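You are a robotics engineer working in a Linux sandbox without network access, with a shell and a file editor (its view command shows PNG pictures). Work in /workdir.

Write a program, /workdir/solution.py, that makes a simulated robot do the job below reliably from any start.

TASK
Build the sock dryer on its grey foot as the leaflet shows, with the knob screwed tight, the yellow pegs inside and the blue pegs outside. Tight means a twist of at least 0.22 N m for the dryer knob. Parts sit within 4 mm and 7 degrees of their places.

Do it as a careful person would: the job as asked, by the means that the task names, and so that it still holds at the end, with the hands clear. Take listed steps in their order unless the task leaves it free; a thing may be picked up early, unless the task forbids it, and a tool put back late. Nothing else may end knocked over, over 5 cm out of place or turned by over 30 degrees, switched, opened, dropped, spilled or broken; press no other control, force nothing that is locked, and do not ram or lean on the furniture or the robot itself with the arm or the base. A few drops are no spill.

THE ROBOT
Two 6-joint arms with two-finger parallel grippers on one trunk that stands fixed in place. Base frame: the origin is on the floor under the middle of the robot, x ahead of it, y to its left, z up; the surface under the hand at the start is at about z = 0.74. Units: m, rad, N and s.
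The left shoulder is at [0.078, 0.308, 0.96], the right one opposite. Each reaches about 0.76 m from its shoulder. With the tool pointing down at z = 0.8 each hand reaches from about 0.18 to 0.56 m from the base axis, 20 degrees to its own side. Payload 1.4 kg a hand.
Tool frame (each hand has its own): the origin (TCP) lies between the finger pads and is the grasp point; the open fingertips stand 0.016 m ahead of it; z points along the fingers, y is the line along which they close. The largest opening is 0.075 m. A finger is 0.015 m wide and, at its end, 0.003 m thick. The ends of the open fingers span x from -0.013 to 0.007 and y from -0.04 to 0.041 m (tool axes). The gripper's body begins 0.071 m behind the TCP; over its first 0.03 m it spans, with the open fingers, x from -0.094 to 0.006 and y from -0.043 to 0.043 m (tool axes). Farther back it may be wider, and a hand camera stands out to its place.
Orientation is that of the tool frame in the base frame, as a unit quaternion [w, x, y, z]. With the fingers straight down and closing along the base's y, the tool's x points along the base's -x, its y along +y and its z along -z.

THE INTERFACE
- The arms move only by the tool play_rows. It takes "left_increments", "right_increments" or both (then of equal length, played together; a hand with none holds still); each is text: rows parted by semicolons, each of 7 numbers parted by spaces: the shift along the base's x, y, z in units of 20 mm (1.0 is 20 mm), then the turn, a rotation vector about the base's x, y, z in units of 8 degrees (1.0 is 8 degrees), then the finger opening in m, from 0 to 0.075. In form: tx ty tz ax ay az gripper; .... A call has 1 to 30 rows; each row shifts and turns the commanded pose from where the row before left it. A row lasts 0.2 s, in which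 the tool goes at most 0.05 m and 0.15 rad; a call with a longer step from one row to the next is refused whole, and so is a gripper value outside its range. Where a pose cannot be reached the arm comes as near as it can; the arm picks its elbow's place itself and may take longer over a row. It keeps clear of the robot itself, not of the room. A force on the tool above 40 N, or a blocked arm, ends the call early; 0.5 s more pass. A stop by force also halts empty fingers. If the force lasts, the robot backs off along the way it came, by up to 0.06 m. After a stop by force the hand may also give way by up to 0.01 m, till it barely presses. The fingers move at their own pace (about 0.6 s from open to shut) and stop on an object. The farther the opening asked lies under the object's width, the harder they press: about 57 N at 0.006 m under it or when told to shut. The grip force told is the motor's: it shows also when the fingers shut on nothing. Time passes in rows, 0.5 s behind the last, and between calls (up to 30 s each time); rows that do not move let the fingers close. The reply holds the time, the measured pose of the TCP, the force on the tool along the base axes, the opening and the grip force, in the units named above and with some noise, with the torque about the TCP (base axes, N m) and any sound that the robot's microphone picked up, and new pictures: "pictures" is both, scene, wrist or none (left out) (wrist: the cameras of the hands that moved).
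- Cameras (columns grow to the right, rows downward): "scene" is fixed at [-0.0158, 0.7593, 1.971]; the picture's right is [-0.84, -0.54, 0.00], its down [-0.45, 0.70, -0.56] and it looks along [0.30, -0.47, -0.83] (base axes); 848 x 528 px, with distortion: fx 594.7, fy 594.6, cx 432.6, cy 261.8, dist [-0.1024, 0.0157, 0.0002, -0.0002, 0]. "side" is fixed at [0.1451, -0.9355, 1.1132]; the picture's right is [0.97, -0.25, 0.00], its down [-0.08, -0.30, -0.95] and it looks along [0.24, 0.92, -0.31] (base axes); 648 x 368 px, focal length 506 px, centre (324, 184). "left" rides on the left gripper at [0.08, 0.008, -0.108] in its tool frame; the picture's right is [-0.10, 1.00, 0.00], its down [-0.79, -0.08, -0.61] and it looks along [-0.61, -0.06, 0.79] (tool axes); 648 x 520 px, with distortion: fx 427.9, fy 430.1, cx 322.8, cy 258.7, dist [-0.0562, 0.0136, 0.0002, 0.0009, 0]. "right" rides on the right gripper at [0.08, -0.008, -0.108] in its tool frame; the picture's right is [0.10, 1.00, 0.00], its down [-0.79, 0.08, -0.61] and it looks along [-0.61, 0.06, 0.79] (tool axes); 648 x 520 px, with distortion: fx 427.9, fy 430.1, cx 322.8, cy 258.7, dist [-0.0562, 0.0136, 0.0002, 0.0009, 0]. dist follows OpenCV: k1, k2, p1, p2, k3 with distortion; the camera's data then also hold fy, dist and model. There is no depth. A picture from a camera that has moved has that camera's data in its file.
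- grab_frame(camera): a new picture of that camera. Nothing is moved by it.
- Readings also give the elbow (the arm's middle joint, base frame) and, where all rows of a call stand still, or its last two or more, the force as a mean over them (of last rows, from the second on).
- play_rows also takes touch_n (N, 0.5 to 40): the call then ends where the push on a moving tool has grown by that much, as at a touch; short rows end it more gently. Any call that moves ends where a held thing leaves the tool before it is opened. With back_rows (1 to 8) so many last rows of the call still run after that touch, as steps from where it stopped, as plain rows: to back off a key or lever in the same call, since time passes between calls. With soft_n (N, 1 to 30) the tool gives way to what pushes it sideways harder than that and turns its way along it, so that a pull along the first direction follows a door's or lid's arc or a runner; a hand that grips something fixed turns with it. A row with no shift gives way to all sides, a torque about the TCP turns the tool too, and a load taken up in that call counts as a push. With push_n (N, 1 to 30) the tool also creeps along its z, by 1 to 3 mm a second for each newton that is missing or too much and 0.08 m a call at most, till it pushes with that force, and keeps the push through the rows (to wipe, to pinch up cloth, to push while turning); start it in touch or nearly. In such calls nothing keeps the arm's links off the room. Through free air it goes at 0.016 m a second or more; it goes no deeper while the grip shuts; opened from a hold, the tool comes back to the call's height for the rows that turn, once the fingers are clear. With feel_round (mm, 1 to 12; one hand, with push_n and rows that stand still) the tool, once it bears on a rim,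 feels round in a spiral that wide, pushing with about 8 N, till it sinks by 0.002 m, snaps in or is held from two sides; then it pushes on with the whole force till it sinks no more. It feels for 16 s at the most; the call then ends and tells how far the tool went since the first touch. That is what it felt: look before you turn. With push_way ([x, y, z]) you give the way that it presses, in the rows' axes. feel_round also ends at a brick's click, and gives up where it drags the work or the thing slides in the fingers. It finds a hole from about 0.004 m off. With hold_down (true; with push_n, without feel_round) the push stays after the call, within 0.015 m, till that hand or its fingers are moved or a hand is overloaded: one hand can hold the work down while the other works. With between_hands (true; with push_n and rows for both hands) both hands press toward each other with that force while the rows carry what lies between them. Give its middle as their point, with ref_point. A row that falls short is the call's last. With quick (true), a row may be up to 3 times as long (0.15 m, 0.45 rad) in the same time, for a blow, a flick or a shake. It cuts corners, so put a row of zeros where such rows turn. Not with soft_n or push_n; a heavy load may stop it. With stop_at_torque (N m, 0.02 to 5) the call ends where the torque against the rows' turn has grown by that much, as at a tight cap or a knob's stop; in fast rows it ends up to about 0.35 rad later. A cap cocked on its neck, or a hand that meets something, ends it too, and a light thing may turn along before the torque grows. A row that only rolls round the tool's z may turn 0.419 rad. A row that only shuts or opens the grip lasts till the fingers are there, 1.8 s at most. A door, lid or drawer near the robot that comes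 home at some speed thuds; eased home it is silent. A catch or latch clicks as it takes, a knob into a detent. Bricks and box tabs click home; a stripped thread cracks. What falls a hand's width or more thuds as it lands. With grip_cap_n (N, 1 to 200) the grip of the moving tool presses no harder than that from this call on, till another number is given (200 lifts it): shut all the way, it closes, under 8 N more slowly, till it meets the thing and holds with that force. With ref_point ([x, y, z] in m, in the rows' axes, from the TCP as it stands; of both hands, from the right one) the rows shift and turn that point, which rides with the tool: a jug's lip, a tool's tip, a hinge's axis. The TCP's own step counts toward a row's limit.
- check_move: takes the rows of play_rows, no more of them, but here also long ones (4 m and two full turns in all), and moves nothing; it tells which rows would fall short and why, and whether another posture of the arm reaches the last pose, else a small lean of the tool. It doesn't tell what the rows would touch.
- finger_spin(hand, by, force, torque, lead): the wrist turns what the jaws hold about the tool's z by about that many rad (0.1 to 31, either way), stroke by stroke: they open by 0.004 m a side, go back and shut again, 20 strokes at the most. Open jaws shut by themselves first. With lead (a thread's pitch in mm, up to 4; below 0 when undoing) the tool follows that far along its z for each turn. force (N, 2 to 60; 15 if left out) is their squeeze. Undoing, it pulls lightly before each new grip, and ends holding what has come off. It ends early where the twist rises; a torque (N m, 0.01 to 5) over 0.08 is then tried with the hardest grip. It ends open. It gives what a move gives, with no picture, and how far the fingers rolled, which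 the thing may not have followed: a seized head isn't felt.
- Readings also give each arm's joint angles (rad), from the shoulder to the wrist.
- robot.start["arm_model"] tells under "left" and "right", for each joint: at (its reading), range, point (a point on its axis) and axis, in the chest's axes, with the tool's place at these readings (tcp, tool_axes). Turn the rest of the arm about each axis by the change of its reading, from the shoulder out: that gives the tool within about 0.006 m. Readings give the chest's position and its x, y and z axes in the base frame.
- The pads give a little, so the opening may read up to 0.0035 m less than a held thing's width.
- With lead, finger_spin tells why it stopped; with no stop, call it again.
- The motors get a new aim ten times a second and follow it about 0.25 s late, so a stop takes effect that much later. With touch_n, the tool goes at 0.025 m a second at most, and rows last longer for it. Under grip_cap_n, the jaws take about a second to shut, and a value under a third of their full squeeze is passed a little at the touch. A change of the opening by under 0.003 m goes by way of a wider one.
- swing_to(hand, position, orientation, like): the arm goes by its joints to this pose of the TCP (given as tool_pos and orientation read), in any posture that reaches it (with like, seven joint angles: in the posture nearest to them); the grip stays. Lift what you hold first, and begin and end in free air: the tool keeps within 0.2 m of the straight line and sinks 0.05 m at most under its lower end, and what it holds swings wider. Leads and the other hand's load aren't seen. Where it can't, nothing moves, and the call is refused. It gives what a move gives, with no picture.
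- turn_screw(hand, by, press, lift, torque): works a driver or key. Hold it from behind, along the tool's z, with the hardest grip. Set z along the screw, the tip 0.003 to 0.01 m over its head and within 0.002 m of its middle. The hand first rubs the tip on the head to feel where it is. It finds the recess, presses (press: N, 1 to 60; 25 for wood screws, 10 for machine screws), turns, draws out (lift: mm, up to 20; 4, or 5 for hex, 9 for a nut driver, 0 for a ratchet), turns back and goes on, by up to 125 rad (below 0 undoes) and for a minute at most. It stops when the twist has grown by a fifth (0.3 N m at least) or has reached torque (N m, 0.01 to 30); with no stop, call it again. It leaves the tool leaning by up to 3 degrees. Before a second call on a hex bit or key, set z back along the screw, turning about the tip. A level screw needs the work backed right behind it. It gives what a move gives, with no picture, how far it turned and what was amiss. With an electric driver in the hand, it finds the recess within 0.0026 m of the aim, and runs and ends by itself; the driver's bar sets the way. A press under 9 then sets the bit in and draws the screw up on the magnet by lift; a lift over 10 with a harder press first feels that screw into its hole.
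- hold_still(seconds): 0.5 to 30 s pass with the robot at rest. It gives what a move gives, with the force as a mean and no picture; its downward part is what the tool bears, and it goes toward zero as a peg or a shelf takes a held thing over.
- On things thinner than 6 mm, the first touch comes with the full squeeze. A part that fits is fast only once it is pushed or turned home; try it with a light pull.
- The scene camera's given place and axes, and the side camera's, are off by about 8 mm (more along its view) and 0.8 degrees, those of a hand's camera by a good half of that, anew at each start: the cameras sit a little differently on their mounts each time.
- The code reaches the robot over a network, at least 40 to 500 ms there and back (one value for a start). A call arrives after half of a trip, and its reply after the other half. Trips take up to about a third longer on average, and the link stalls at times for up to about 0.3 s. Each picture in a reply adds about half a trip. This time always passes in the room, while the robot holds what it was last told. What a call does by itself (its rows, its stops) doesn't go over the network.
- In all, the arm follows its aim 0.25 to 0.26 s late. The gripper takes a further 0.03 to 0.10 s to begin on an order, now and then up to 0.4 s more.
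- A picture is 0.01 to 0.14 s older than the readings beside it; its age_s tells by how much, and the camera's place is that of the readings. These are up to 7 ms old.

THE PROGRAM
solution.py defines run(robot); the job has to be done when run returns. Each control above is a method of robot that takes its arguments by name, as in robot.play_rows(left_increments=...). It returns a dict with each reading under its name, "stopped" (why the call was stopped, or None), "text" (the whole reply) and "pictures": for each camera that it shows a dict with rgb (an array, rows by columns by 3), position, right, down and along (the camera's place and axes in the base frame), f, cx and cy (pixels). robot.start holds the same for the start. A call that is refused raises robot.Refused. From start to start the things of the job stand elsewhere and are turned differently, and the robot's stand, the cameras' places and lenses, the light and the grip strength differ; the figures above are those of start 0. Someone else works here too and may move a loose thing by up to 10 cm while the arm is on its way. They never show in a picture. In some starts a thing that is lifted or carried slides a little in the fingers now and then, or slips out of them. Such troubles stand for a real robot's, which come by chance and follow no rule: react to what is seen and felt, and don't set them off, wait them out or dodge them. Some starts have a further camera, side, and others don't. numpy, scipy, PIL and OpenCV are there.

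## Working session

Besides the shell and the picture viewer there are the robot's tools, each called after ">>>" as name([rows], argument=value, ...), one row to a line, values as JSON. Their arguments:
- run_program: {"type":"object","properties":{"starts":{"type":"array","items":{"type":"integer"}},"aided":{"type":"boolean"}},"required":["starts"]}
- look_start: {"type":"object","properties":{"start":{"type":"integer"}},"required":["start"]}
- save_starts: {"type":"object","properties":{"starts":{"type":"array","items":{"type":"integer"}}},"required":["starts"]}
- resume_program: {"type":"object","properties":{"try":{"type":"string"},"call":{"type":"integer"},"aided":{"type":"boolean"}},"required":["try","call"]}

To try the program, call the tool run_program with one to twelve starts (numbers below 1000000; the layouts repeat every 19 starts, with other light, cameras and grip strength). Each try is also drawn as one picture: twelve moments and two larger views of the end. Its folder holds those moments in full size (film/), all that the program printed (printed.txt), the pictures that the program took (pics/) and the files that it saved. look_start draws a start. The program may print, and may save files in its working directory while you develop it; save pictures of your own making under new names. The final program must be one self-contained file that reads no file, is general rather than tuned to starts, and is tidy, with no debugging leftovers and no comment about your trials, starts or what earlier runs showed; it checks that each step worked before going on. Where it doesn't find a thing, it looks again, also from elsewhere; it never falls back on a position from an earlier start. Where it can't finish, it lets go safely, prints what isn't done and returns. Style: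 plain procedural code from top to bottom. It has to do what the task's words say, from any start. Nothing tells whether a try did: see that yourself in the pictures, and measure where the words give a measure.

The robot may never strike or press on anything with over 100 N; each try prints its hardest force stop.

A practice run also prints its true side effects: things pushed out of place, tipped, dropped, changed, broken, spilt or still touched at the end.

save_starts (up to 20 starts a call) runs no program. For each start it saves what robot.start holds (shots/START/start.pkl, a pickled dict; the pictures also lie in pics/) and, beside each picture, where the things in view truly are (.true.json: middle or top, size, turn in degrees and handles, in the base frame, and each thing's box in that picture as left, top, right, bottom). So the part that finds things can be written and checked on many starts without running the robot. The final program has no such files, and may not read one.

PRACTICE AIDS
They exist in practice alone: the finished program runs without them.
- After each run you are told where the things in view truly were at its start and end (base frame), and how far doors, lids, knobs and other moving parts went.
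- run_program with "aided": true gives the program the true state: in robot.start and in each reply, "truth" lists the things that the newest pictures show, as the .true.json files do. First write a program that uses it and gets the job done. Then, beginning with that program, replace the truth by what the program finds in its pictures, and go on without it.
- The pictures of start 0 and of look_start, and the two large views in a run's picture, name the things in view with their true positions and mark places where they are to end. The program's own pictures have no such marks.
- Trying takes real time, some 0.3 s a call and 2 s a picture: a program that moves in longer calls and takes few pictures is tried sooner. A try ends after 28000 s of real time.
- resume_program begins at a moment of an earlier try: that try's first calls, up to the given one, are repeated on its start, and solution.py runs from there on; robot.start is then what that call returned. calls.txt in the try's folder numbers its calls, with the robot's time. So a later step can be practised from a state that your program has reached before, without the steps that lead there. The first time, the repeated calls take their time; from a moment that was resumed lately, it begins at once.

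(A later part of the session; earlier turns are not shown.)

View /workdir/v/a.png

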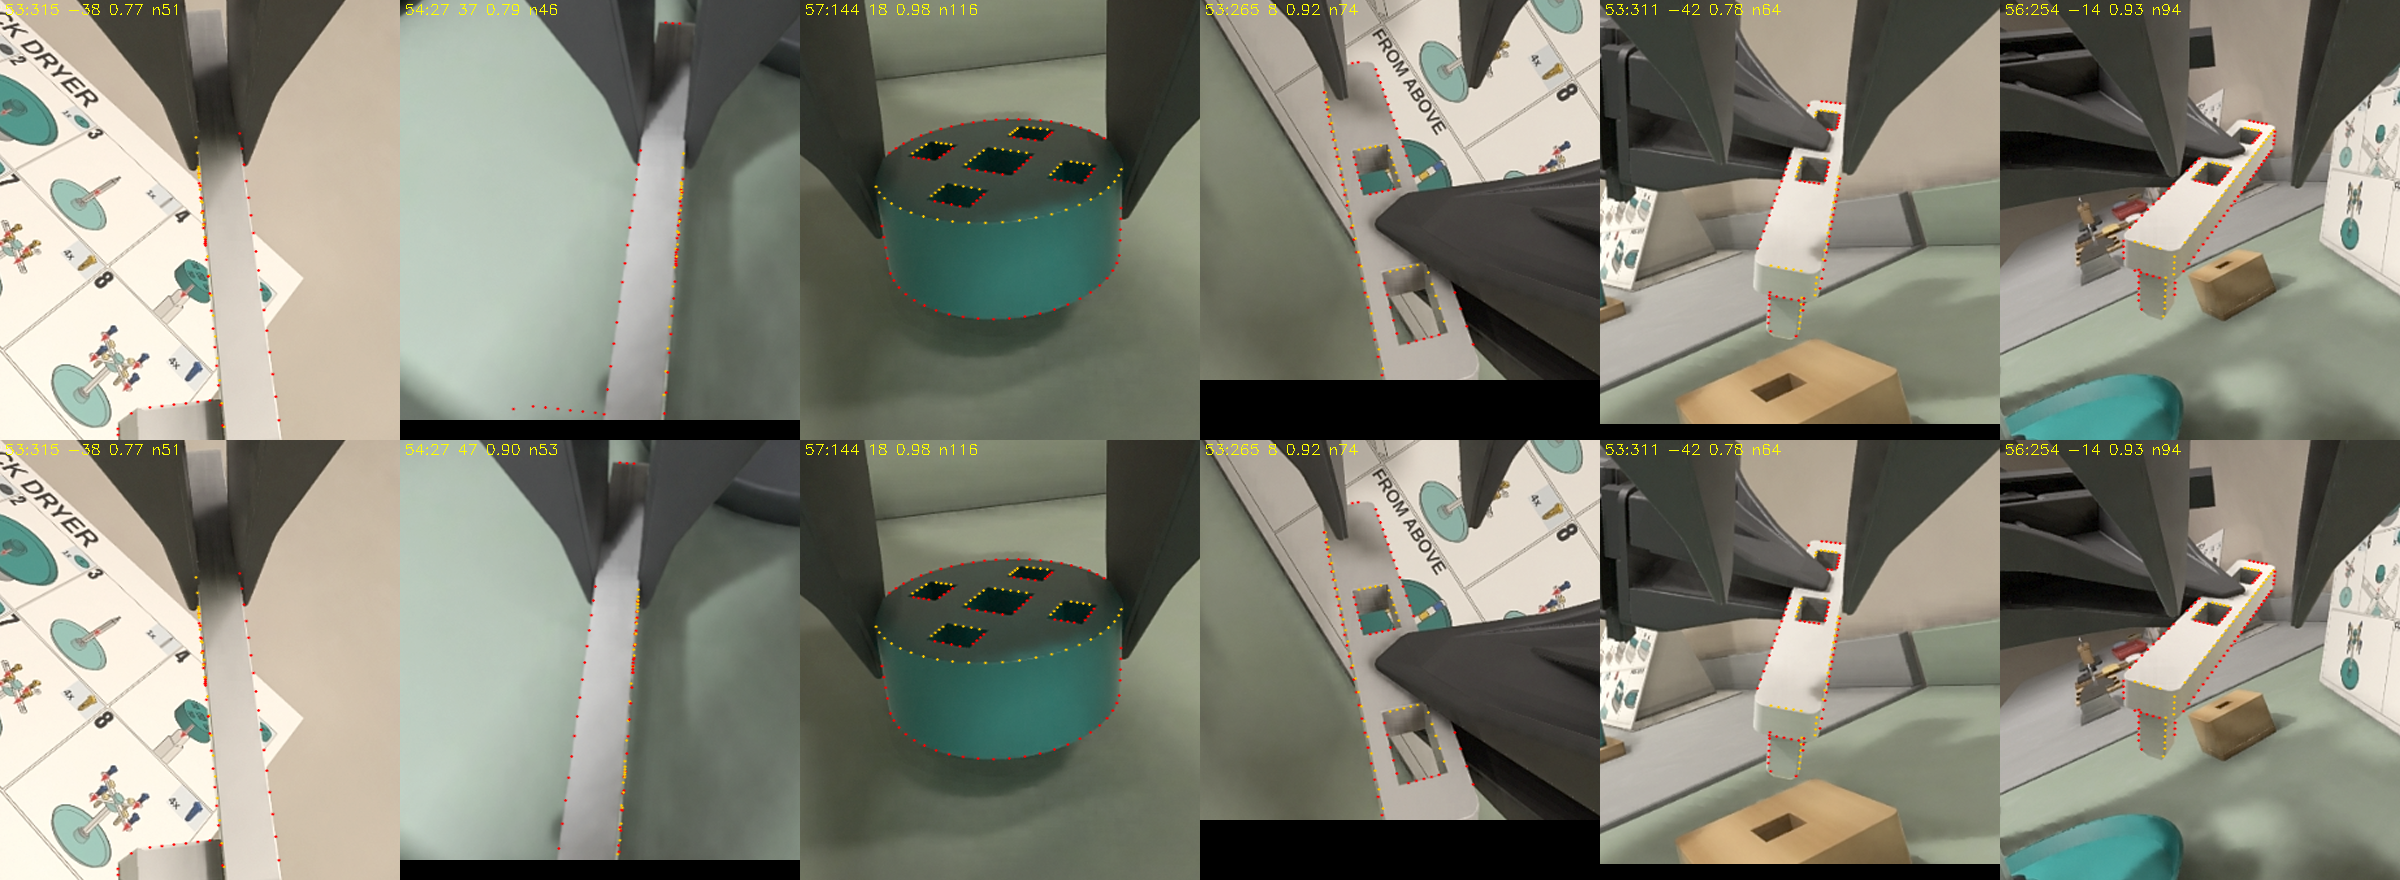

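>>> run_program(starts=[58,59,60,61,62,63,64,65,66,67,68,69])

```text
start 58: the program ran to its end; ended at 1288 s after 760 calls; force stops 0; side effects: none; picture: runs/021_start58/film.png
truly, at the start (base frame, m): dryer foot middle [0.344, 0.102, 0.766], turned 12.0 degrees; drip dish middle [0.319, 0.38, 0.753], turned -85.0 degrees; square post middle [0.538, 0.398, 0.855], turned -109.0 degrees; dryer hub middle [0.536, 0.276, 0.751], turned -140.0 degrees; dryer arm middle [0.232, -0.213, 0.759], turned -106.0 degrees; yellow sock peg middle [0.505, -0.101, 0.788], turned -103.0 degrees; blue sock peg middle [0.551, -0.112, 0.788], turned -103.0 degrees; dryer arm middle [0.404, -0.102, 0.749], turned -133.0 degrees; yellow sock peg middle [0.494, -0.146, 0.788], turned -103.0 degrees; blue sock peg middle [0.541, -0.157, 0.788], turned -103.0 degrees; dryer arm middle [0.324, -0.241, 0.759], turned -106.0 degrees; yellow sock peg middle [0.53, -0.202, 0.788], turned -103.0 degrees; blue sock peg middle [0.483, -0.191, 0.788], turned -103.0 degrees; dryer arm middle [0.368, -0.048, 0.749], turned 30.0 degrees; yellow sock peg middle [0.519, -0.247, 0.788], turned -103.0 degrees; blue sock peg middle [0.473, -0.235, 0.788], turned -103.0 degrees
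truly, at the end (base frame, m): dryer foot middle [0.29, 0.032, 0.766], turned 0.0 degrees; drip dish middle [0.29, 0.031, 0.771], turned -86.0 degrees; square post middle [0.29, 0.032, 0.865], turned 179.0 degrees; dryer hub middle [0.29, 0.031, 0.944], turned 178.0 degrees; dryer arm middle [0.356, 0.025, 0.95], turned -7.0 degrees; yellow sock peg middle [0.352, 0.025, 0.945], turned -7.0 degrees; blue sock peg middle [0.346, -0.039, 0.767], turned 120.0 degrees; dryer arm middle [0.225, 0.037, 0.95], turned 174.0 degrees; yellow sock peg middle [0.294, 0.093, 0.945], turned -93.0 degrees; blue sock peg middle [0.287, -0.07, 0.945], turned -92.0 degrees; dryer arm middle [0.289, -0.034, 0.95], turned -92.0 degrees; yellow sock peg middle [0.289, -0.031, 0.945], turned -92.0 degrees; blue sock peg middle [0.296, 0.134, 0.945], turned -93.0 degrees; dryer arm middle [0.294, 0.097, 0.95], turned 87.0 degrees; yellow sock peg middle [0.229, 0.036, 0.945], turned -5.0 degrees; blue sock peg middle [0.189, 0.04, 0.945], turned -7.0 degrees
step blue 4 calls 760 cpu 132 troubles 14

start 59: the program ran to its end; ended at 1252 s after 686 calls; force stops 0; side effects: none; picture: runs/021_start59/film.png
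truly, at the start (base frame, m): dryer foot middle [0.455, 0.058, 0.766], turned 142.0 degrees; drip dish middle [0.318, 0.337, 0.753], turned -94.0 degrees; square post middle [0.539, 0.274, 0.855], turned -75.0 degrees; dryer hub middle [0.501, 0.397, 0.751], turned 36.0 degrees; dryer arm middle [0.22, -0.305, 0.759], turned -86.0 degrees; yellow sock peg middle [0.487, -0.135, 0.788], turned -102.0 degrees; blue sock peg middle [0.534, -0.145, 0.788], turned -102.0 degrees; dryer arm middle [0.268, -0.301, 0.759], turned -86.0 degrees; yellow sock peg middle [0.477, -0.18, 0.788], turned -102.0 degrees; blue sock peg middle [0.524, -0.19, 0.788], turned -102.0 degrees; dryer arm middle [0.257, -0.049, 0.749], turned -162.0 degrees; yellow sock peg middle [0.515, -0.235, 0.788], turned -102.0 degrees; blue sock peg middle [0.468, -0.225, 0.788], turned -102.0 degrees; dryer arm middle [0.285, -0.141, 0.749], turned 167.0 degrees; yellow sock peg middle [0.506, -0.28, 0.788], turned -102.0 degrees; blue sock peg middle [0.459, -0.27, 0.788], turned -102.0 degrees
truly, at the end (base frame, m): dryer foot middle [0.288, 0.019, 0.766], turned -180.0 degrees; drip dish middle [0.288, 0.02, 0.771], turned -4.0 degrees; square post middle [0.288, 0.019, 0.865], turned -180.0 degrees; dryer hub middle [0.287, 0.019, 0.944], turned 0.0 degrees; dryer arm middle [0.222, 0.02, 0.95], turned 180.0 degrees; yellow sock peg middle [0.288, 0.082, 0.945], turned -89.0 degrees; blue sock peg middle [0.39, 0.019, 0.945], turned 178.0 degrees; dryer arm middle [0.284, -0.046, 0.95], turned -94.0 degrees; yellow sock peg middle [0.226, 0.02, 0.945], turned 0.0 degrees; blue sock peg middle [0.186, 0.019, 0.945], turned 0.0 degrees; dryer arm middle [0.288, 0.085, 0.95], turned 90.0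 degrees; yellow sock peg middle [0.35, 0.019, 0.945], turned 2.0 degrees; blue sock peg middle [0.288, 0.121, 0.945], turned -91.0 degrees; dryer arm middle [0.353, 0.019, 0.95], turned 0.0 degrees; yellow sock peg middle [0.285, -0.042, 0.945], turned -94.0 degrees; blue sock peg middle [0.282, -0.083, 0.945], turned -91.0 degrees
step end calls 686 cpu 93 troubles 0

start 60: the program ran to its end; ended at 1131 s after 632 calls; force stops 0; side effects: none; picture: runs/021_start60/film.png
truly, at the start (base frame, m): dryer foot middle [0.319, 0.019, 0.766], turned 94.0 degrees; drip dish middle [0.269, 0.45, 0.753], turned -95.0 degrees; square post middle [0.475, 0.347, 0.855], turned -111.0 degrees; dryer hub middle [0.654, 0.347, 0.751], turned 57.0 degrees; dryer arm middle [0.2, -0.202, 0.759], turned -74.0 degrees; yellow sock peg middle [0.429, -0.114, 0.788], turned -95.0 degrees; blue sock peg middle [0.477, -0.118, 0.788], turned -95.0 degrees; dryer arm middle [0.246, -0.188, 0.759], turned -74.0 degrees; yellow sock peg middle [0.424, -0.16, 0.788], turned -95.0 degrees; blue sock peg middle [0.472, -0.164, 0.788], turned -95.0 degrees; dryer arm middle [0.386, 0.171, 0.749], turned 32.0 degrees; yellow sock peg middle [0.468, -0.21, 0.788], turned -95.0 degrees; blue sock peg middle [0.42, -0.205, 0.788], turned -95.0 degrees; dryer arm middle [0.424, -0.346, 0.749], turned 169.0 degrees; yellow sock peg middle [0.464, -0.256, 0.788], turned -95.0 degrees; blue sock peg middle [0.416, -0.251, 0.788], turned -95.0 degrees
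truly, at the end (base frame, m): dryer foot middle [0.286, -0.001, 0.766], turned 91.0 degrees; drip dish middle [0.286, 0.0, 0.771], turned -90.0 degrees; square post middle [0.286, -0.001, 0.865], turned -89.0 degrees; dryer hub middle [0.286, -0.001, 0.944], turned 0.0 degrees; dryer arm middle [0.352, 0.001, 0.95], turned 2.0 degrees; yellow sock peg middle [0.286, -0.063, 0.945], turned -90.0 degrees; blue sock peg middle [0.286, -0.103, 0.945], turned -89.0 degrees; dryer arm middle [0.286, -0.067, 0.95], turned -90.0 degrees; yellow sock peg middle [0.224, -0.001, 0.945], turned -1.0 degrees; blue sock peg middle [0.286, 0.101, 0.945], turned -90.0 degrees; dryer arm middle [0.286, 0.065, 0.95], turned 91.0 degrees; yellow sock peg middle [0.286, 0.061, 0.945], turned -90.0 degrees; blue sock peg middle [0.184, -0.002, 0.945], turned 1.0 degrees; dryer arm middle [0.22, -0.001, 0.95], turned -179.0 degrees; yellow sock peg middle [0.348, 0.001, 0.945], turned 1.0 degrees; blue sock peg middle [0.388, 0.002, 0.945], turned -180.0 degrees
step end calls 632 cpu 98 troubles 0

start 61: the program ran to its end; ended at 1480 s after 729 calls; force stops 0; side effects: none; picture: runs/021_start61/film.png
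truly, at the start (base frame, m): dryer foot middle [0.4, 0.062, 0.766], turned -10.0 degrees; drip dish middle [0.265, 0.402, 0.753], turned -94.0 degrees; square post middle [0.516, 0.271, 0.855], turned -62.0 degrees; dryer hub middle [0.592, 0.373, 0.751], turned -64.0 degrees; dryer arm middle [0.256, -0.421, 0.749], turned -4.0 degrees; yellow sock peg middle [0.413, -0.113, 0.788], turned -75.0 degrees; blue sock peg middle [0.459, -0.101, 0.788], turned -75.0 degrees; dryer arm middle [0.227, -0.078, 0.749], turned 80.0 degrees; yellow sock peg middle [0.425, -0.158, 0.788], turned -75.0 degrees; blue sock peg middle [0.471, -0.145, 0.788], turned -75.0 degrees; dryer arm middle [0.292, -0.256, 0.759], turned -88.0 degrees; yellow sock peg middle [0.483, -0.19, 0.788], turned -75.0 degrees; blue sock peg middle [0.437, -0.202, 0.788], turned -75.0 degrees; dryer arm middle [0.304, -0.118, 0.749], turned 71.0 degrees; yellow sock peg middle [0.495, -0.234, 0.788], turned -75.0 degrees; blue sock peg middle [0.449, -0.246, 0.788], turned -75.0 degrees
truly, at the end (base frame, m): dryer foot middle [0.293, 0.021, 0.766], turned -1.0 degrees; drip dish middle [0.293, 0.022, 0.771], turned -4.0 degrees; square post middle [0.293, 0.021, 0.865], turned 179.0 degrees; dryer hub middle [0.292, 0.021, 0.944], turned -92.0 degrees; dryer arm middle [0.227, 0.024, 0.95], turned 177.0 degrees; yellow sock peg middle [0.231, 0.024, 0.945], turned -4.0 degrees; blue sock peg middle [0.395, 0.016, 0.945], turned -1.0 degrees; dryer arm middle [0.358, 0.018, 0.95], turned -2.0 degrees; yellow sock peg middle [0.287, -0.041, 0.945], turned -94.0 degrees; blue sock peg middle [0.282, -0.08, 0.945], turned -95.0 degrees; dryer arm middle [0.286, -0.044, 0.95], turned -96.0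 degrees; yellow sock peg middle [0.296, 0.082, 0.945], turned 88.0 degrees; blue sock peg middle [0.191, 0.026, 0.945], turned -3.0 degrees; dryer arm middle [0.296, 0.086, 0.95], turned 87.0 degrees; yellow sock peg middle [0.355, 0.018, 0.945], turned -2.0 degrees; blue sock peg middle [0.298, 0.122, 0.945], turned 86.0 degrees
step end calls 729 cpu 128 troubles 2

start 62: the program ran to its end; ended at 1134 s after 544 calls; force stops 0; side effects: none; picture: runs/021_start62/film.png
truly, at the start (base frame, m): dryer foot middle [0.344, 0.152, 0.766], turned -94.0 degrees; drip dish middle [0.331, 0.475, 0.753], turned -88.0 degrees; square post middle [0.534, 0.363, 0.855], turned -94.0 degrees; dryer hub middle [0.531, 0.488, 0.751], turned -86.0 degrees; dryer arm middle [0.204, 0.209, 0.749], turned 15.0 degrees; yellow sock peg middle [0.434, -0.032, 0.788], turned -102.0 degrees; blue sock peg middle [0.481, -0.042, 0.788], turned -102.0 degrees; dryer arm middle [0.23, -0.041, 0.749], turned 16.0 degrees; yellow sock peg middle [0.425, -0.077, 0.788], turned -102.0 degrees; blue sock peg middle [0.472, -0.087, 0.788], turned -102.0 degrees; dryer arm middle [0.26, -0.171, 0.759], turned -104.0 degrees; yellow sock peg middle [0.462, -0.132, 0.788], turned -102.0 degrees; blue sock peg middle [0.415, -0.122, 0.788], turned -102.0 degrees; dryer arm middle [0.307, -0.183, 0.759], turned -104.0 degrees; yellow sock peg middle [0.453, -0.177, 0.788], turned -102.0 degrees; blue sock peg middle [0.406, -0.167, 0.788], turned -102.0 degrees
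truly, at the end (base frame, m): dryer foot middle [0.293, 0.036, 0.766], turned -90.0 degrees; drip dish middle [0.293, 0.036, 0.771], turned -86.0 degrees; square post middle [0.294, 0.036, 0.865], turned -180.0 degrees; dryer hub middle [0.296, 0.037, 0.944], turned -180.0 degrees; dryer arm middle [0.362, 0.037, 0.945], turned 0.0 degrees; yellow sock peg middle [0.434, -0.032, 0.788], turned -102.0 degrees; blue sock peg middle [0.481, -0.042, 0.788], turned -102.0 degrees; dryer arm middle [0.296, 0.102, 0.949], turned 91.0 degrees; yellow sock peg middle [0.425, -0.077, 0.788], turned -102.0 degrees; blue sock peg middle [0.472, -0.087, 0.788], turned -102.0 degrees; dryer arm middle [0.318, -0.32, 0.746], turned 132.0 degrees; yellow sock peg middle [0.462, -0.132, 0.788], turned -102.0 degrees; blue sock peg middle [0.415, -0.122, 0.788], turned -102.0 degrees; dryer arm middle [0.297, -0.029, 0.949], turned -90.0 degrees; yellow sock peg middle [0.453, -0.177, 0.788], turned -102.0 degrees; blue sock peg middle [0.406, -0.167, 0.788], turned -102.0 degrees
step arm 4 calls 544 cpu 122 troubles 14

start 63: the program ran to its end; ended at 1329 s after 702 calls; force stops 0; side effects: none; picture: runs/021_start63/film.png
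truly, at the start (base frame, m): dryer foot middle [0.449, -0.027, 0.766], turned 22.0 degrees; drip dish middle [0.324, 0.256, 0.753], turned -98.0 degrees; square post middle [0.544, 0.136, 0.855], turned -109.0 degrees; dryer hub middle [0.636, 0.315, 0.751], turned -88.0 degrees; dryer arm middle [0.221, -0.367, 0.759], turned -84.0 degrees; yellow sock peg middle [0.51, -0.214, 0.788], turned -103.0 degrees; blue sock peg middle [0.557, -0.225, 0.788], turned -103.0 degrees; dryer arm middle [0.236, -0.154, 0.749], turned 60.0 degrees; yellow sock peg middle [0.499, -0.259, 0.788], turned -103.0 degrees; blue sock peg middle [0.546, -0.27, 0.788], turned -103.0 degrees; dryer arm middle [0.298, -0.492, 0.749], turned 34.0 degrees; yellow sock peg middle [0.536, -0.315, 0.788], turned -103.0 degrees; blue sock peg middle [0.489, -0.304, 0.788], turned -103.0 degrees; dryer arm middle [0.406, -0.227, 0.746], turned 89.0 degrees; yellow sock peg middle [0.525, -0.36, 0.788], turned -103.0 degrees; blue sock peg middle [0.478, -0.349, 0.788], turned -103.0 degrees
truly, at the end (base frame, m): dryer foot middle [0.295, 0.027, 0.766], turned 3.0 degrees; drip dish middle [0.296, 0.027, 0.771], turned -100.0 degrees; square post middle [0.295, 0.027, 0.865], turned -87.0 degrees; dryer hub middle [0.295, 0.027, 0.944], turned -87.0 degrees; dryer arm middle [0.36, 0.03, 0.95], turned 3.0 degrees; yellow sock peg middle [0.298, -0.035, 0.945], turned -85.0 degrees; blue sock peg middle [0.3, -0.075, 0.945], turned -87.0 degrees; dryer arm middle [0.298, -0.039, 0.95], turned -87.0 degrees; yellow sock peg middle [0.356, 0.03, 0.945], turned -178.0 degrees; blue sock peg middle [0.193, 0.021, 0.945], turned 2.0 degrees; dryer arm middle [0.229, 0.023, 0.95], turned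 -177.0 degrees; yellow sock peg middle [0.288, 0.088, 0.945], turned -86.0 degrees; blue sock peg middle [0.397, 0.032, 0.945], turned -176.0 degrees; dryer arm middle [0.288, 0.092, 0.95], turned 97.0 degrees; yellow sock peg middle [0.233, 0.024, 0.945], turned 3.0 degrees; blue sock peg middle [0.284, 0.128, 0.945], turned -83.0 degrees
step end calls 702 cpu 130 troubles 1

start 64: the program ran to its end; ended at 1261 s after 748 calls; force stops 0; side effects: none; picture: runs/021_start64/film.png
truly, at the start (base frame, m): dryer foot middle [0.321, 0.173, 0.766], turned 94.0 degrees; drip dish middle [0.35, 0.502, 0.753], turned -94.0 degrees; square post middle [0.552, 0.388, 0.855], turned -76.0 degrees; dryer hub middle [0.589, 0.485, 0.751], turned 103.0 degrees; dryer arm middle [0.223, -0.163, 0.759], turned -99.0 degrees; yellow sock peg middle [0.467, -0.1, 0.788], turned -95.0 degrees; blue sock peg middle [0.515, -0.104, 0.788], turned -95.0 degrees; dryer arm middle [0.516, 0.085, 0.749], turned 171.0 degrees; yellow sock peg middle [0.463, -0.146, 0.788], turned -95.0 degrees; blue sock peg middle [0.51, -0.15, 0.788], turned -95.0 degrees; dryer arm middle [0.485, -0.007, 0.749], turned 9.0 degrees; yellow sock peg middle [0.506, -0.196, 0.788], turned -95.0 degrees; blue sock peg middle [0.459, -0.192, 0.788], turned -95.0 degrees; dryer arm middle [0.667, -0.195, 0.746], turned -76.0 degrees; yellow sock peg middle [0.502, -0.242, 0.788], turned -95.0 degrees; blue sock peg middle [0.454, -0.237, 0.788], turned -95.0 degrees
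truly, at the end (base frame, m): dryer foot middle [0.294, 0.034, 0.766], turned 93.0 degrees; drip dish middle [0.294, 0.034, 0.771], turned -92.0 degrees; square post middle [0.294, 0.034, 0.865], turned -87.0 degrees; dryer hub middle [0.294, 0.034, 0.944], turned 2.0 degrees; dryer arm middle [0.295, -0.032, 0.95], turned -88.0 degrees; yellow sock peg middle [0.295, -0.029, 0.945], turned -88.0 degrees; blue sock peg middle [0.297, -0.069, 0.945], turned -89.0 degrees; dryer arm middle [0.359, 0.037, 0.95], turned 3.0 degrees; yellow sock peg middle [0.293, 0.096, 0.945], turned -88.0 degrees; blue sock peg middle [0.192, 0.025, 0.945], turned 4.0 degrees; dryer arm middle [0.228, 0.029, 0.95], turned -175.0 degrees; yellow sock peg middle [0.356, 0.036, 0.945], turned -177.0 degrees; blue sock peg middle [0.292, 0.136, 0.945], turned -89.0 degrees; dryer arm middle [0.293, 0.099, 0.95], turned 91.0 degrees; yellow sock peg middle [0.232, 0.029, 0.945], turned 4.0 degrees; blue sock peg middle [0.396, 0.038, 0.945], turned -178.0 degrees
step end calls 748 cpu 95 troubles 0

start 65: the program ran to its end; ended at 1275 s after 712 calls; force stops 0; side effects: none; picture: runs/021_start65/film.png
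truly, at the start (base frame, m): dryer foot middle [0.482, 0.017, 0.766], turned -179.0 degrees; drip dish middle [0.318, 0.243, 0.753], turned -87.0 degrees; square post middle [0.508, 0.193, 0.855], turned -96.0 degrees; dryer hub middle [0.499, 0.308, 0.751], turned -114.0 degrees; dryer arm middle [0.245, 0.013, 0.749], turned -109.0 degrees; yellow sock peg middle [0.451, -0.2, 0.788], turned -77.0 degrees; blue sock peg middle [0.498, -0.19, 0.788], turned -77.0 degrees; dryer arm middle [0.267, -0.32, 0.759], turned -99.0 degrees; yellow sock peg middle [0.461, -0.245, 0.788], turned -77.0 degrees; blue sock peg middle [0.508, -0.235, 0.788], turned -77.0 degrees; dryer arm middle [0.315, -0.328, 0.759], turned -99.0 degrees; yellow sock peg middle [0.518, -0.279, 0.788], turned -77.0 degrees; blue sock peg middle [0.471, -0.29, 0.788], turned -77.0 degrees; dryer arm middle [0.338, -0.008, 0.749], turned -61.0 degrees; yellow sock peg middle [0.528, -0.324, 0.788], turned -77.0 degrees; blue sock peg middle [0.481, -0.335, 0.788], turned -77.0 degrees
truly, at the end (base frame, m): dryer foot middle [0.293, 0.021, 0.766], turned -177.0 degrees; drip dish middle [0.292, 0.021, 0.771], turned 5.0 degrees; square post middle [0.293, 0.021, 0.865], turned -178.0 degrees; dryer hub middle [0.293, 0.021, 0.944], turned -178.0 degrees; dryer arm middle [0.358, 0.024, 0.95], turned 3.0 degrees; yellow sock peg middle [0.291, 0.084, 0.945], turned 93.0 degrees; blue sock peg middle [0.191, 0.022, 0.945], turned 0.0 degrees; dryer arm middle [0.295, -0.044, 0.95], turned -88.0 degrees; yellow sock peg middle [0.295, -0.041, 0.945], turned 93.0 degrees; blue sock peg middle [0.296, -0.08, 0.945], turned -88.0 degrees; dryer arm middle [0.228, 0.021, 0.95], turned 179.0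 degrees; yellow sock peg middle [0.231, 0.021, 0.945], turned -1.0 degrees; blue sock peg middle [0.395, 0.026, 0.945], turned 3.0 degrees; dryer arm middle [0.291, 0.087, 0.95], turned 92.0 degrees; yellow sock peg middle [0.355, 0.024, 0.945], turned 2.0 degrees; blue sock peg middle [0.29, 0.123, 0.945], turned 94.0 degrees
step end calls 712 cpu 102 troubles 0

start 66: the program ran to its end; ended at 1320 s after 723 calls; force stops 0; side effects: none; picture: runs/021_start66/film.png
truly, at the start (base frame, m): dryer foot middle [0.276, 0.086, 0.766], turned 171.0 degrees; drip dish middle [0.264, 0.32, 0.753], turned -93.0 degrees; square post middle [0.481, 0.202, 0.855], turned -103.0 degrees; dryer hub middle [0.456, 0.297, 0.751], turned -116.0 degrees; dryer arm middle [0.502, -0.099, 0.749], turned 75.0 degrees; yellow sock peg middle [0.394, -0.254, 0.788], turned -85.0 degrees; blue sock peg middle [0.442, -0.25, 0.788], turned -85.0 degrees; dryer arm middle [0.202, -0.388, 0.749], turned -35.0 degrees; yellow sock peg middle [0.398, -0.3, 0.788], turned -85.0 degrees; blue sock peg middle [0.446, -0.296, 0.788], turned -85.0 degrees; dryer arm middle [0.257, -0.254, 0.759], turned -96.0 degrees; yellow sock peg middle [0.449, -0.342, 0.788], turned -85.0 degrees; blue sock peg middle [0.402, -0.346, 0.788], turned -85.0 degrees; dryer arm middle [0.36, -0.127, 0.749], turned -176.0 degrees; yellow sock peg middle [0.453, -0.388, 0.788], turned -85.0 degrees; blue sock peg middle [0.405, -0.392, 0.788], turned -85.0 degrees
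truly, at the end (base frame, m): dryer foot middle [0.288, 0.034, 0.766], turned 178.0 degrees; drip dish middle [0.288, 0.035, 0.771], turned -7.0 degrees; square post middle [0.287, 0.034, 0.865], turned 178.0 degrees; dryer hub middle [0.287, 0.034, 0.944], turned 178.0 degrees; dryer arm middle [0.291, 0.1, 0.95], turned 87.0 degrees; yellow sock peg middle [0.282, -0.027, 0.945], turned -94.0 degrees; blue sock peg middle [0.278, -0.068, 0.945], turned -96.0 degrees; dryer arm middle [0.353, 0.029, 0.95], turned -5.0 degrees; yellow sock peg middle [0.225, 0.037, 0.945], turned -2.0 degrees; blue sock peg middle [0.185, 0.037, 0.945], turned -2.0 degrees; dryer arm middle [0.281, -0.031, 0.95], turned -96.0 degrees; yellow sock peg middle [0.291, 0.096, 0.945], turned 87.0 degrees; blue sock peg middle [0.389, 0.025, 0.945], turned -5.0 degrees; dryer arm middle [0.222, 0.036, 0.95], turned 178.0 degrees; yellow sock peg middle [0.349, 0.029, 0.945], turned -3.0 degrees; blue sock peg middle [0.293, 0.136, 0.945], turned 88.0 degrees
step end calls 723 cpu 151 troubles 8

start 67: the program ran to its end; ended at 1189 s after 663 calls; force stops 0; side effects: none; picture: runs/021_start67/film.png
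truly, at the start (base frame, m): dryer foot middle [0.335, -0.021, 0.766], turned 6.0 degrees; drip dish middle [0.26, 0.358, 0.753], turned -91.0 degrees; square post middle [0.463, 0.349, 0.855], turned -79.0 degrees; dryer hub middle [0.408, 0.154, 0.751], turned 66.0 degrees; dryer arm middle [0.298, -0.417, 0.749], turned -68.0 degrees; yellow sock peg middle [0.431, -0.16, 0.788], turned -90.0 degrees; blue sock peg middle [0.479, -0.16, 0.788], turned -90.0 degrees; dryer arm middle [0.216, -0.181, 0.759], turned -80.0 degrees; yellow sock peg middle [0.431, -0.206, 0.788], turned -90.0 degrees; blue sock peg middle [0.479, -0.206, 0.788], turned -90.0 degrees; dryer arm middle [0.264, -0.173, 0.759], turned -80.0 degrees; yellow sock peg middle [0.479, -0.252, 0.788], turned -90.0 degrees; blue sock peg middle [0.431, -0.252, 0.788], turned -90.0 degrees; dryer arm middle [0.342, -0.303, 0.749], turned 111.0 degrees; yellow sock peg middle [0.479, -0.298, 0.788], turned -90.0 degrees; blue sock peg middle [0.431, -0.298, 0.788], turned -90.0 degrees
truly, at the end (base frame, m): dryer foot middle [0.292, 0.015, 0.766], turned 1.0 degrees; drip dish middle [0.292, 0.015, 0.771], turned -90.0 degrees; square post middle [0.292, 0.015, 0.865], turned -179.0 degrees; dryer hub middle [0.292, 0.015, 0.944], turned 91.0 degrees; dryer arm middle [0.226, 0.014, 0.95], turned -179.0 degrees; yellow sock peg middle [0.293, 0.076, 0.945], turned -89.0 degrees; blue sock peg middle [0.394, 0.012, 0.945], turned -179.0 degrees; dryer arm middle [0.357, 0.013, 0.95], turned -2.0 degrees; yellow sock peg middle [0.23, 0.014, 0.945], turned 1.0 degrees; blue sock peg middle [0.295, 0.117, 0.945], turned -92.0 degrees; dryer arm middle [0.293, -0.051, 0.95], turned -89.0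 degrees; yellow sock peg middle [0.293, -0.047, 0.945], turned -88.0 degrees; blue sock peg middle [0.19, 0.014, 0.945], turned 1.0 degrees; dryer arm middle [0.293, 0.08, 0.95], turned 88.0 degrees; yellow sock peg middle [0.354, 0.014, 0.945], turned -1.0 degrees; blue sock peg middle [0.294, -0.088, 0.945], turned -87.0 degrees
step end calls 663 cpu 100 troubles 3

start 68: the program ran to its end; ended at 1517 s after 720 calls; force stops 0; side effects: none; picture: runs/021_start68/film.png
truly, at the start (base frame, m): dryer foot middle [0.43, 0.008, 0.766], turned 93.0 degrees; drip dish middle [0.266, 0.265, 0.753], turned -88.0 degrees; square post middle [0.487, 0.196, 0.855], turned -102.0 degrees; dryer hub middle [0.244, 0.085, 0.751], turned 32.0 degrees; dryer arm middle [0.181, -0.346, 0.759], turned -90.0 degrees; yellow sock peg middle [0.455, -0.303, 0.788], turned -96.0 degrees; blue sock peg middle [0.503, -0.309, 0.788], turned -96.0 degrees; dryer arm middle [0.339, -0.475, 0.746], turned -134.0 degrees; yellow sock peg middle [0.45, -0.349, 0.788], turned -96.0 degrees; blue sock peg middle [0.498, -0.354, 0.788], turned -96.0 degrees; dryer arm middle [0.255, -0.221, 0.749], turned 35.0 degrees; yellow sock peg middle [0.493, -0.4, 0.788], turned -96.0 degrees; blue sock peg middle [0.445, -0.395, 0.788], turned -96.0 degrees; dryer arm middle [0.392, -0.164, 0.749], turned -99.0 degrees; yellow sock peg middle [0.488, -0.446, 0.788], turned -96.0 degrees; blue sock peg middle [0.44, -0.441, 0.788], turned -96.0 degrees
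truly, at the end (base frame, m): dryer foot middle [0.285, 0.019, 0.766], turned 90.0 degrees; drip dish middle [0.285, 0.019, 0.771], turned 2.0 degrees; square post middle [0.285, 0.019, 0.865], turned 180.0 degrees; dryer hub middle [0.285, 0.019, 0.944], turned 89.0 degrees; dryer arm middle [0.351, 0.022, 0.95], turned 4.0 degrees; yellow sock peg middle [0.287, -0.043, 0.945], turned -89.0 degrees; blue sock peg middle [0.289, -0.083, 0.945], turned -87.0 degrees; dryer arm middle [0.287, -0.047, 0.95], turned -87.0 degrees; yellow sock peg middle [0.224, 0.023, 0.945], turned -3.0 degrees; blue sock peg middle [0.287, 0.121, 0.945], turned -90.0 degrees; dryer arm middle [0.22, 0.023, 0.95], turned 176.0 degrees; yellow sock peg middle [0.287, 0.081, 0.945], turned 90.0 degrees; blue sock peg middle [0.184, 0.026, 0.945], turned -5.0 degrees; dryer arm middle [0.287, 0.085, 0.95], turned 89.0 degrees; yellow sock peg middle [0.347, 0.022, 0.945], turned 2.0 degrees; blue sock peg middle [0.387, 0.024, 0.945], turned 2.0 degrees
step end calls 720 cpu 109 troubles 2

start 69: the program ran to its end; ended at 1312 s after 740 calls; force stops 0; side effects: none; picture: runs/021_start69/film.png
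truly, at the start (base frame, m): dryer foot middle [0.284, 0.062, 0.766], turned -38.0 degrees; drip dish middle [0.294, 0.362, 0.753], turned -92.0 degrees; square post middle [0.477, 0.25, 0.855], turned -97.0 degrees; dryer hub middle [0.46, 0.471, 0.751], turned 93.0 degrees; dryer arm middle [0.211, -0.099, 0.749], turned -177.0 degrees; yellow sock peg middle [0.437, -0.18, 0.788], turned -93.0 degrees; blue sock peg middle [0.485, -0.183, 0.788], turned -93.0 degrees; dryer arm middle [0.427, -0.446, 0.749], turned 101.0 degrees; yellow sock peg middle [0.434, -0.226, 0.788], turned -93.0 degrees; blue sock peg middle [0.482, -0.229, 0.788], turned -93.0 degrees; dryer arm middle [0.314, -0.3, 0.759], turned -92.0 degrees; yellow sock peg middle [0.479, -0.274, 0.788], turned -93.0 degrees; blue sock peg middle [0.432, -0.272, 0.788], turned -93.0 degrees; dryer arm middle [0.461, -0.114, 0.749], turned 7.0 degrees; yellow sock peg middle [0.477, -0.32, 0.788], turned -93.0 degrees; blue sock peg middle [0.429, -0.318, 0.788], turned -93.0 degrees
truly, at the end (base frame, m): dryer foot middle [0.282, 0.022, 0.766], turned -2.0 degrees; drip dish middle [0.283, 0.023, 0.771], turned -5.0 degrees; square post middle [0.282, 0.022, 0.865], turned -92.0 degrees; dryer hub middle [0.282, 0.022, 0.944], turned -4.0 degrees; dryer arm middle [0.347, 0.015, 0.95], turned -6.0 degrees; yellow sock peg middle [0.286, 0.084, 0.945], turned -93.0 degrees; blue sock peg middle [0.289, 0.124, 0.945], turned -94.0 degrees; dryer arm middle [0.287, 0.087, 0.95], turned 86.0 degrees; yellow sock peg middle [0.278, -0.04, 0.945], turned -94.0 degrees; blue sock peg middle [0.275, -0.08, 0.945], turned -94.0 degrees; dryer arm middle [0.277, -0.044, 0.95], turned -94.0 degrees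; yellow sock peg middle [0.22, 0.023, 0.945], turned -1.0 degrees; blue sock peg middle [0.18, 0.024, 0.945], turned -3.0 degrees; dryer arm middle [0.217, 0.024, 0.95], turned 179.0 degrees; yellow sock peg middle [0.344, 0.016, 0.945], turned -4.0 degrees; blue sock peg middle [0.384, 0.011, 0.945], turned -6.0 degrees
step end calls 740 cpu 148 troubles 0
```

```bash
cd /workdir && ls && wc -l src/*.py && grep -E '^(take|aside|trying|== step)' runs/021_start58/log.txt | tail -60 | cut -c1-200
```

```text
__pycache__
build.py
cal1.pkl
cal1.py
cal1.txt
cal2.py
cal3.pkl
cal3.py
cal4.pkl
cal4.py
col1.py
core.py
cover.py
d1.txt
d2.txt
dev.py
dry.py
dry.txt
du.py
e1.py
e2.py
e3.py
e4.py
e5.py
ed.py
eng.py
fr1.py
fr2.py
geo.py
kin.py
lg.py
log.txt
models.py
ov.py
p.prof
pics
runs
sheet.py
shots
solution.py
src
src_018
src_019
src_021
start0
t1.pkl
t1.py
t10.py
t11.py
t12.py
t13.py
t14.pkl
t14.py
t15.py
t16.py
t17.py
t18.py
t19.py
t2.py
t20.py
t21.py
t22.py
t23.py
t24.py
t3.py
t30.py
t31.py
t32.py
t33.py
t34.py
t35.py
t36.py
t37.py
t38.py
t39.py
t4.py
t40.py
t41.py
t42.py
t43.py
t44.py
t45.py
t46.py
t5.py
t50.py
t51.py
t52.py
t53.py
t54.py
t55.py
t56.py
t57.py
t58.py
t6.py
t7.py
t8.pkl
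t8.py
t9.py
texts.txt
tools_list.py
util.py
v
x_chk.py
x_dev.py
x_lab.py
x_play.py
x_survey.py
   156 src/10_geom.py
   213 src/15_models.py
   206 src/20_move.py
   238 src/30_vision.py
    86 src/35_calibrate.py
   204 src/40_room.py
   362 src/50_find.py
   226 src/60_plan.py
   650 src/70_handle.py
   355 src/80_job.py
  2696 total
== step the foot call 15 pics 12 cpu 27
aside arm2 right 0.6
== step dish 1 call 60 pics 17 cpu 32
take dish left 0.3
== step post 1 call 86 pics 22 cpu 34
take post left 0.7
trying again: the place of the post is not where it was
== step hub 1 call 144 pics 37 cpu 41
take hub left 0.5
== step arm 1 call 172 pics 43 cpu 43
take arm0 right 0.5
== step arm 2 call 199 pics 50 cpu 45
take arm1 left 0.7
== step arm 3 call 230 pics 58 cpu 51
take arm2 right 1.2
== step arm 4 call 296 pics 70 cpu 59
take arm3 right 2.0
== step knob 1 call 337 pics 79 cpu 65
take knob left 1.0
== step tightening the knob call 369 pics 86 cpu 70
== step yellow 1 call 466 pics 89 cpu 73
take yellow7 right 1.1
== step yellow 2 call 503 pics 95 cpu 75
take yellow6 right 1.1
== step yellow 3 call 533 pics 101 cpu 78
take yellow0 right 1.4
trying again: could not grip the yellow0
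take yellow1 right 1.4
== step yellow 4 call 575 pics 108 cpu 80
take yellow0 right 1.5
== step blue 1 call 609 pics 114 cpu 83
take blue3 right 1.0
== step blue 2 call 643 pics 120 cpu 85
take blue5 right 1.2
== step blue 3 call 670 pics 126 cpu 86
take blue2 right 1.6
== step blue 4 call 700 pics 132 cpu 88
take blue4 right 1.8
trying again: the blue4 was not seen in its place
trying again: no way to move the blue0
trying again: no way to move the blue0
trying again: no way to move the blue0
trying again: no way to move the blue0
trying again: no way to move the blue0
trying again: no way to move the blue0
trying again: no way to move the blue0
trying again: no way to move the blue0
trying again: no way to move the blue0
trying again: no way to move the blue0
trying again: no way to move the blue0
```

```bash
cd /workdir && sed -n '/== step blue 4/,$p' runs/021_start58/log.txt | head -70 | cut -c1-220
```

```text
== step blue 4 call 700 pics 132 cpu 88
take blue4 right 1.8
    align r 92 94 n62 [-1.1  1.3  1.   0.1  0.   1.1]
    align r 91 94 n66 [ 0.3  0.1 -0.2  0.   0.1  0.2]

  peck blue4 r [ 1.2  0.6 57.3]    [ 5.8  4.6 48.9] [3. 2. 4.]
  draw blue4 r [ 2.9 -3.7 57. ]    [ 3.9 21.4 54.1] [-2. -2. -1.]    [-0.7 -0.1 32.3] [3. 2. 2.]
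  push    [ 1.6  0.2 -0.7] [3. 1. 2.]    align r 74 81 n67 [-0.8 -1.6 -1.4  0.8  0.4 -0.7]
  home [4.5 3.6 1.2]
    check blue4 68 17 [-0.  -0.  -1.8]
    check blue4 88 8 [-0.  -0.  -3.2]
    check blue4 89 9 [-0.  -0.  -3.2]
    check blue4 89 7 [-0.  -0.  -3.2]
  again hub 40 [ 0.3 -4.3  0.   0.   0.  -0.6]
trying again: the blue4 was not seen in its place
  @758
trying again: no way to move the blue0
  @758
trying again: no way to move the blue0
  @760
trying again: no way to move the blue0
  @760
trying again: no way to move the blue0
  @760
trying again: no way to move the blue0
  @760
trying again: no way to move the blue0
  @760
trying again: no way to move the blue0
  @760
trying again: no way to move the blue0
  @760
trying again: no way to move the blue0
  @760
trying again: no way to move the blue0
  @760
trying again: no way to move the blue0
  @760
Not done: blue 4, the last look
step blue 4 calls 760 cpu 132 troubles 14
```

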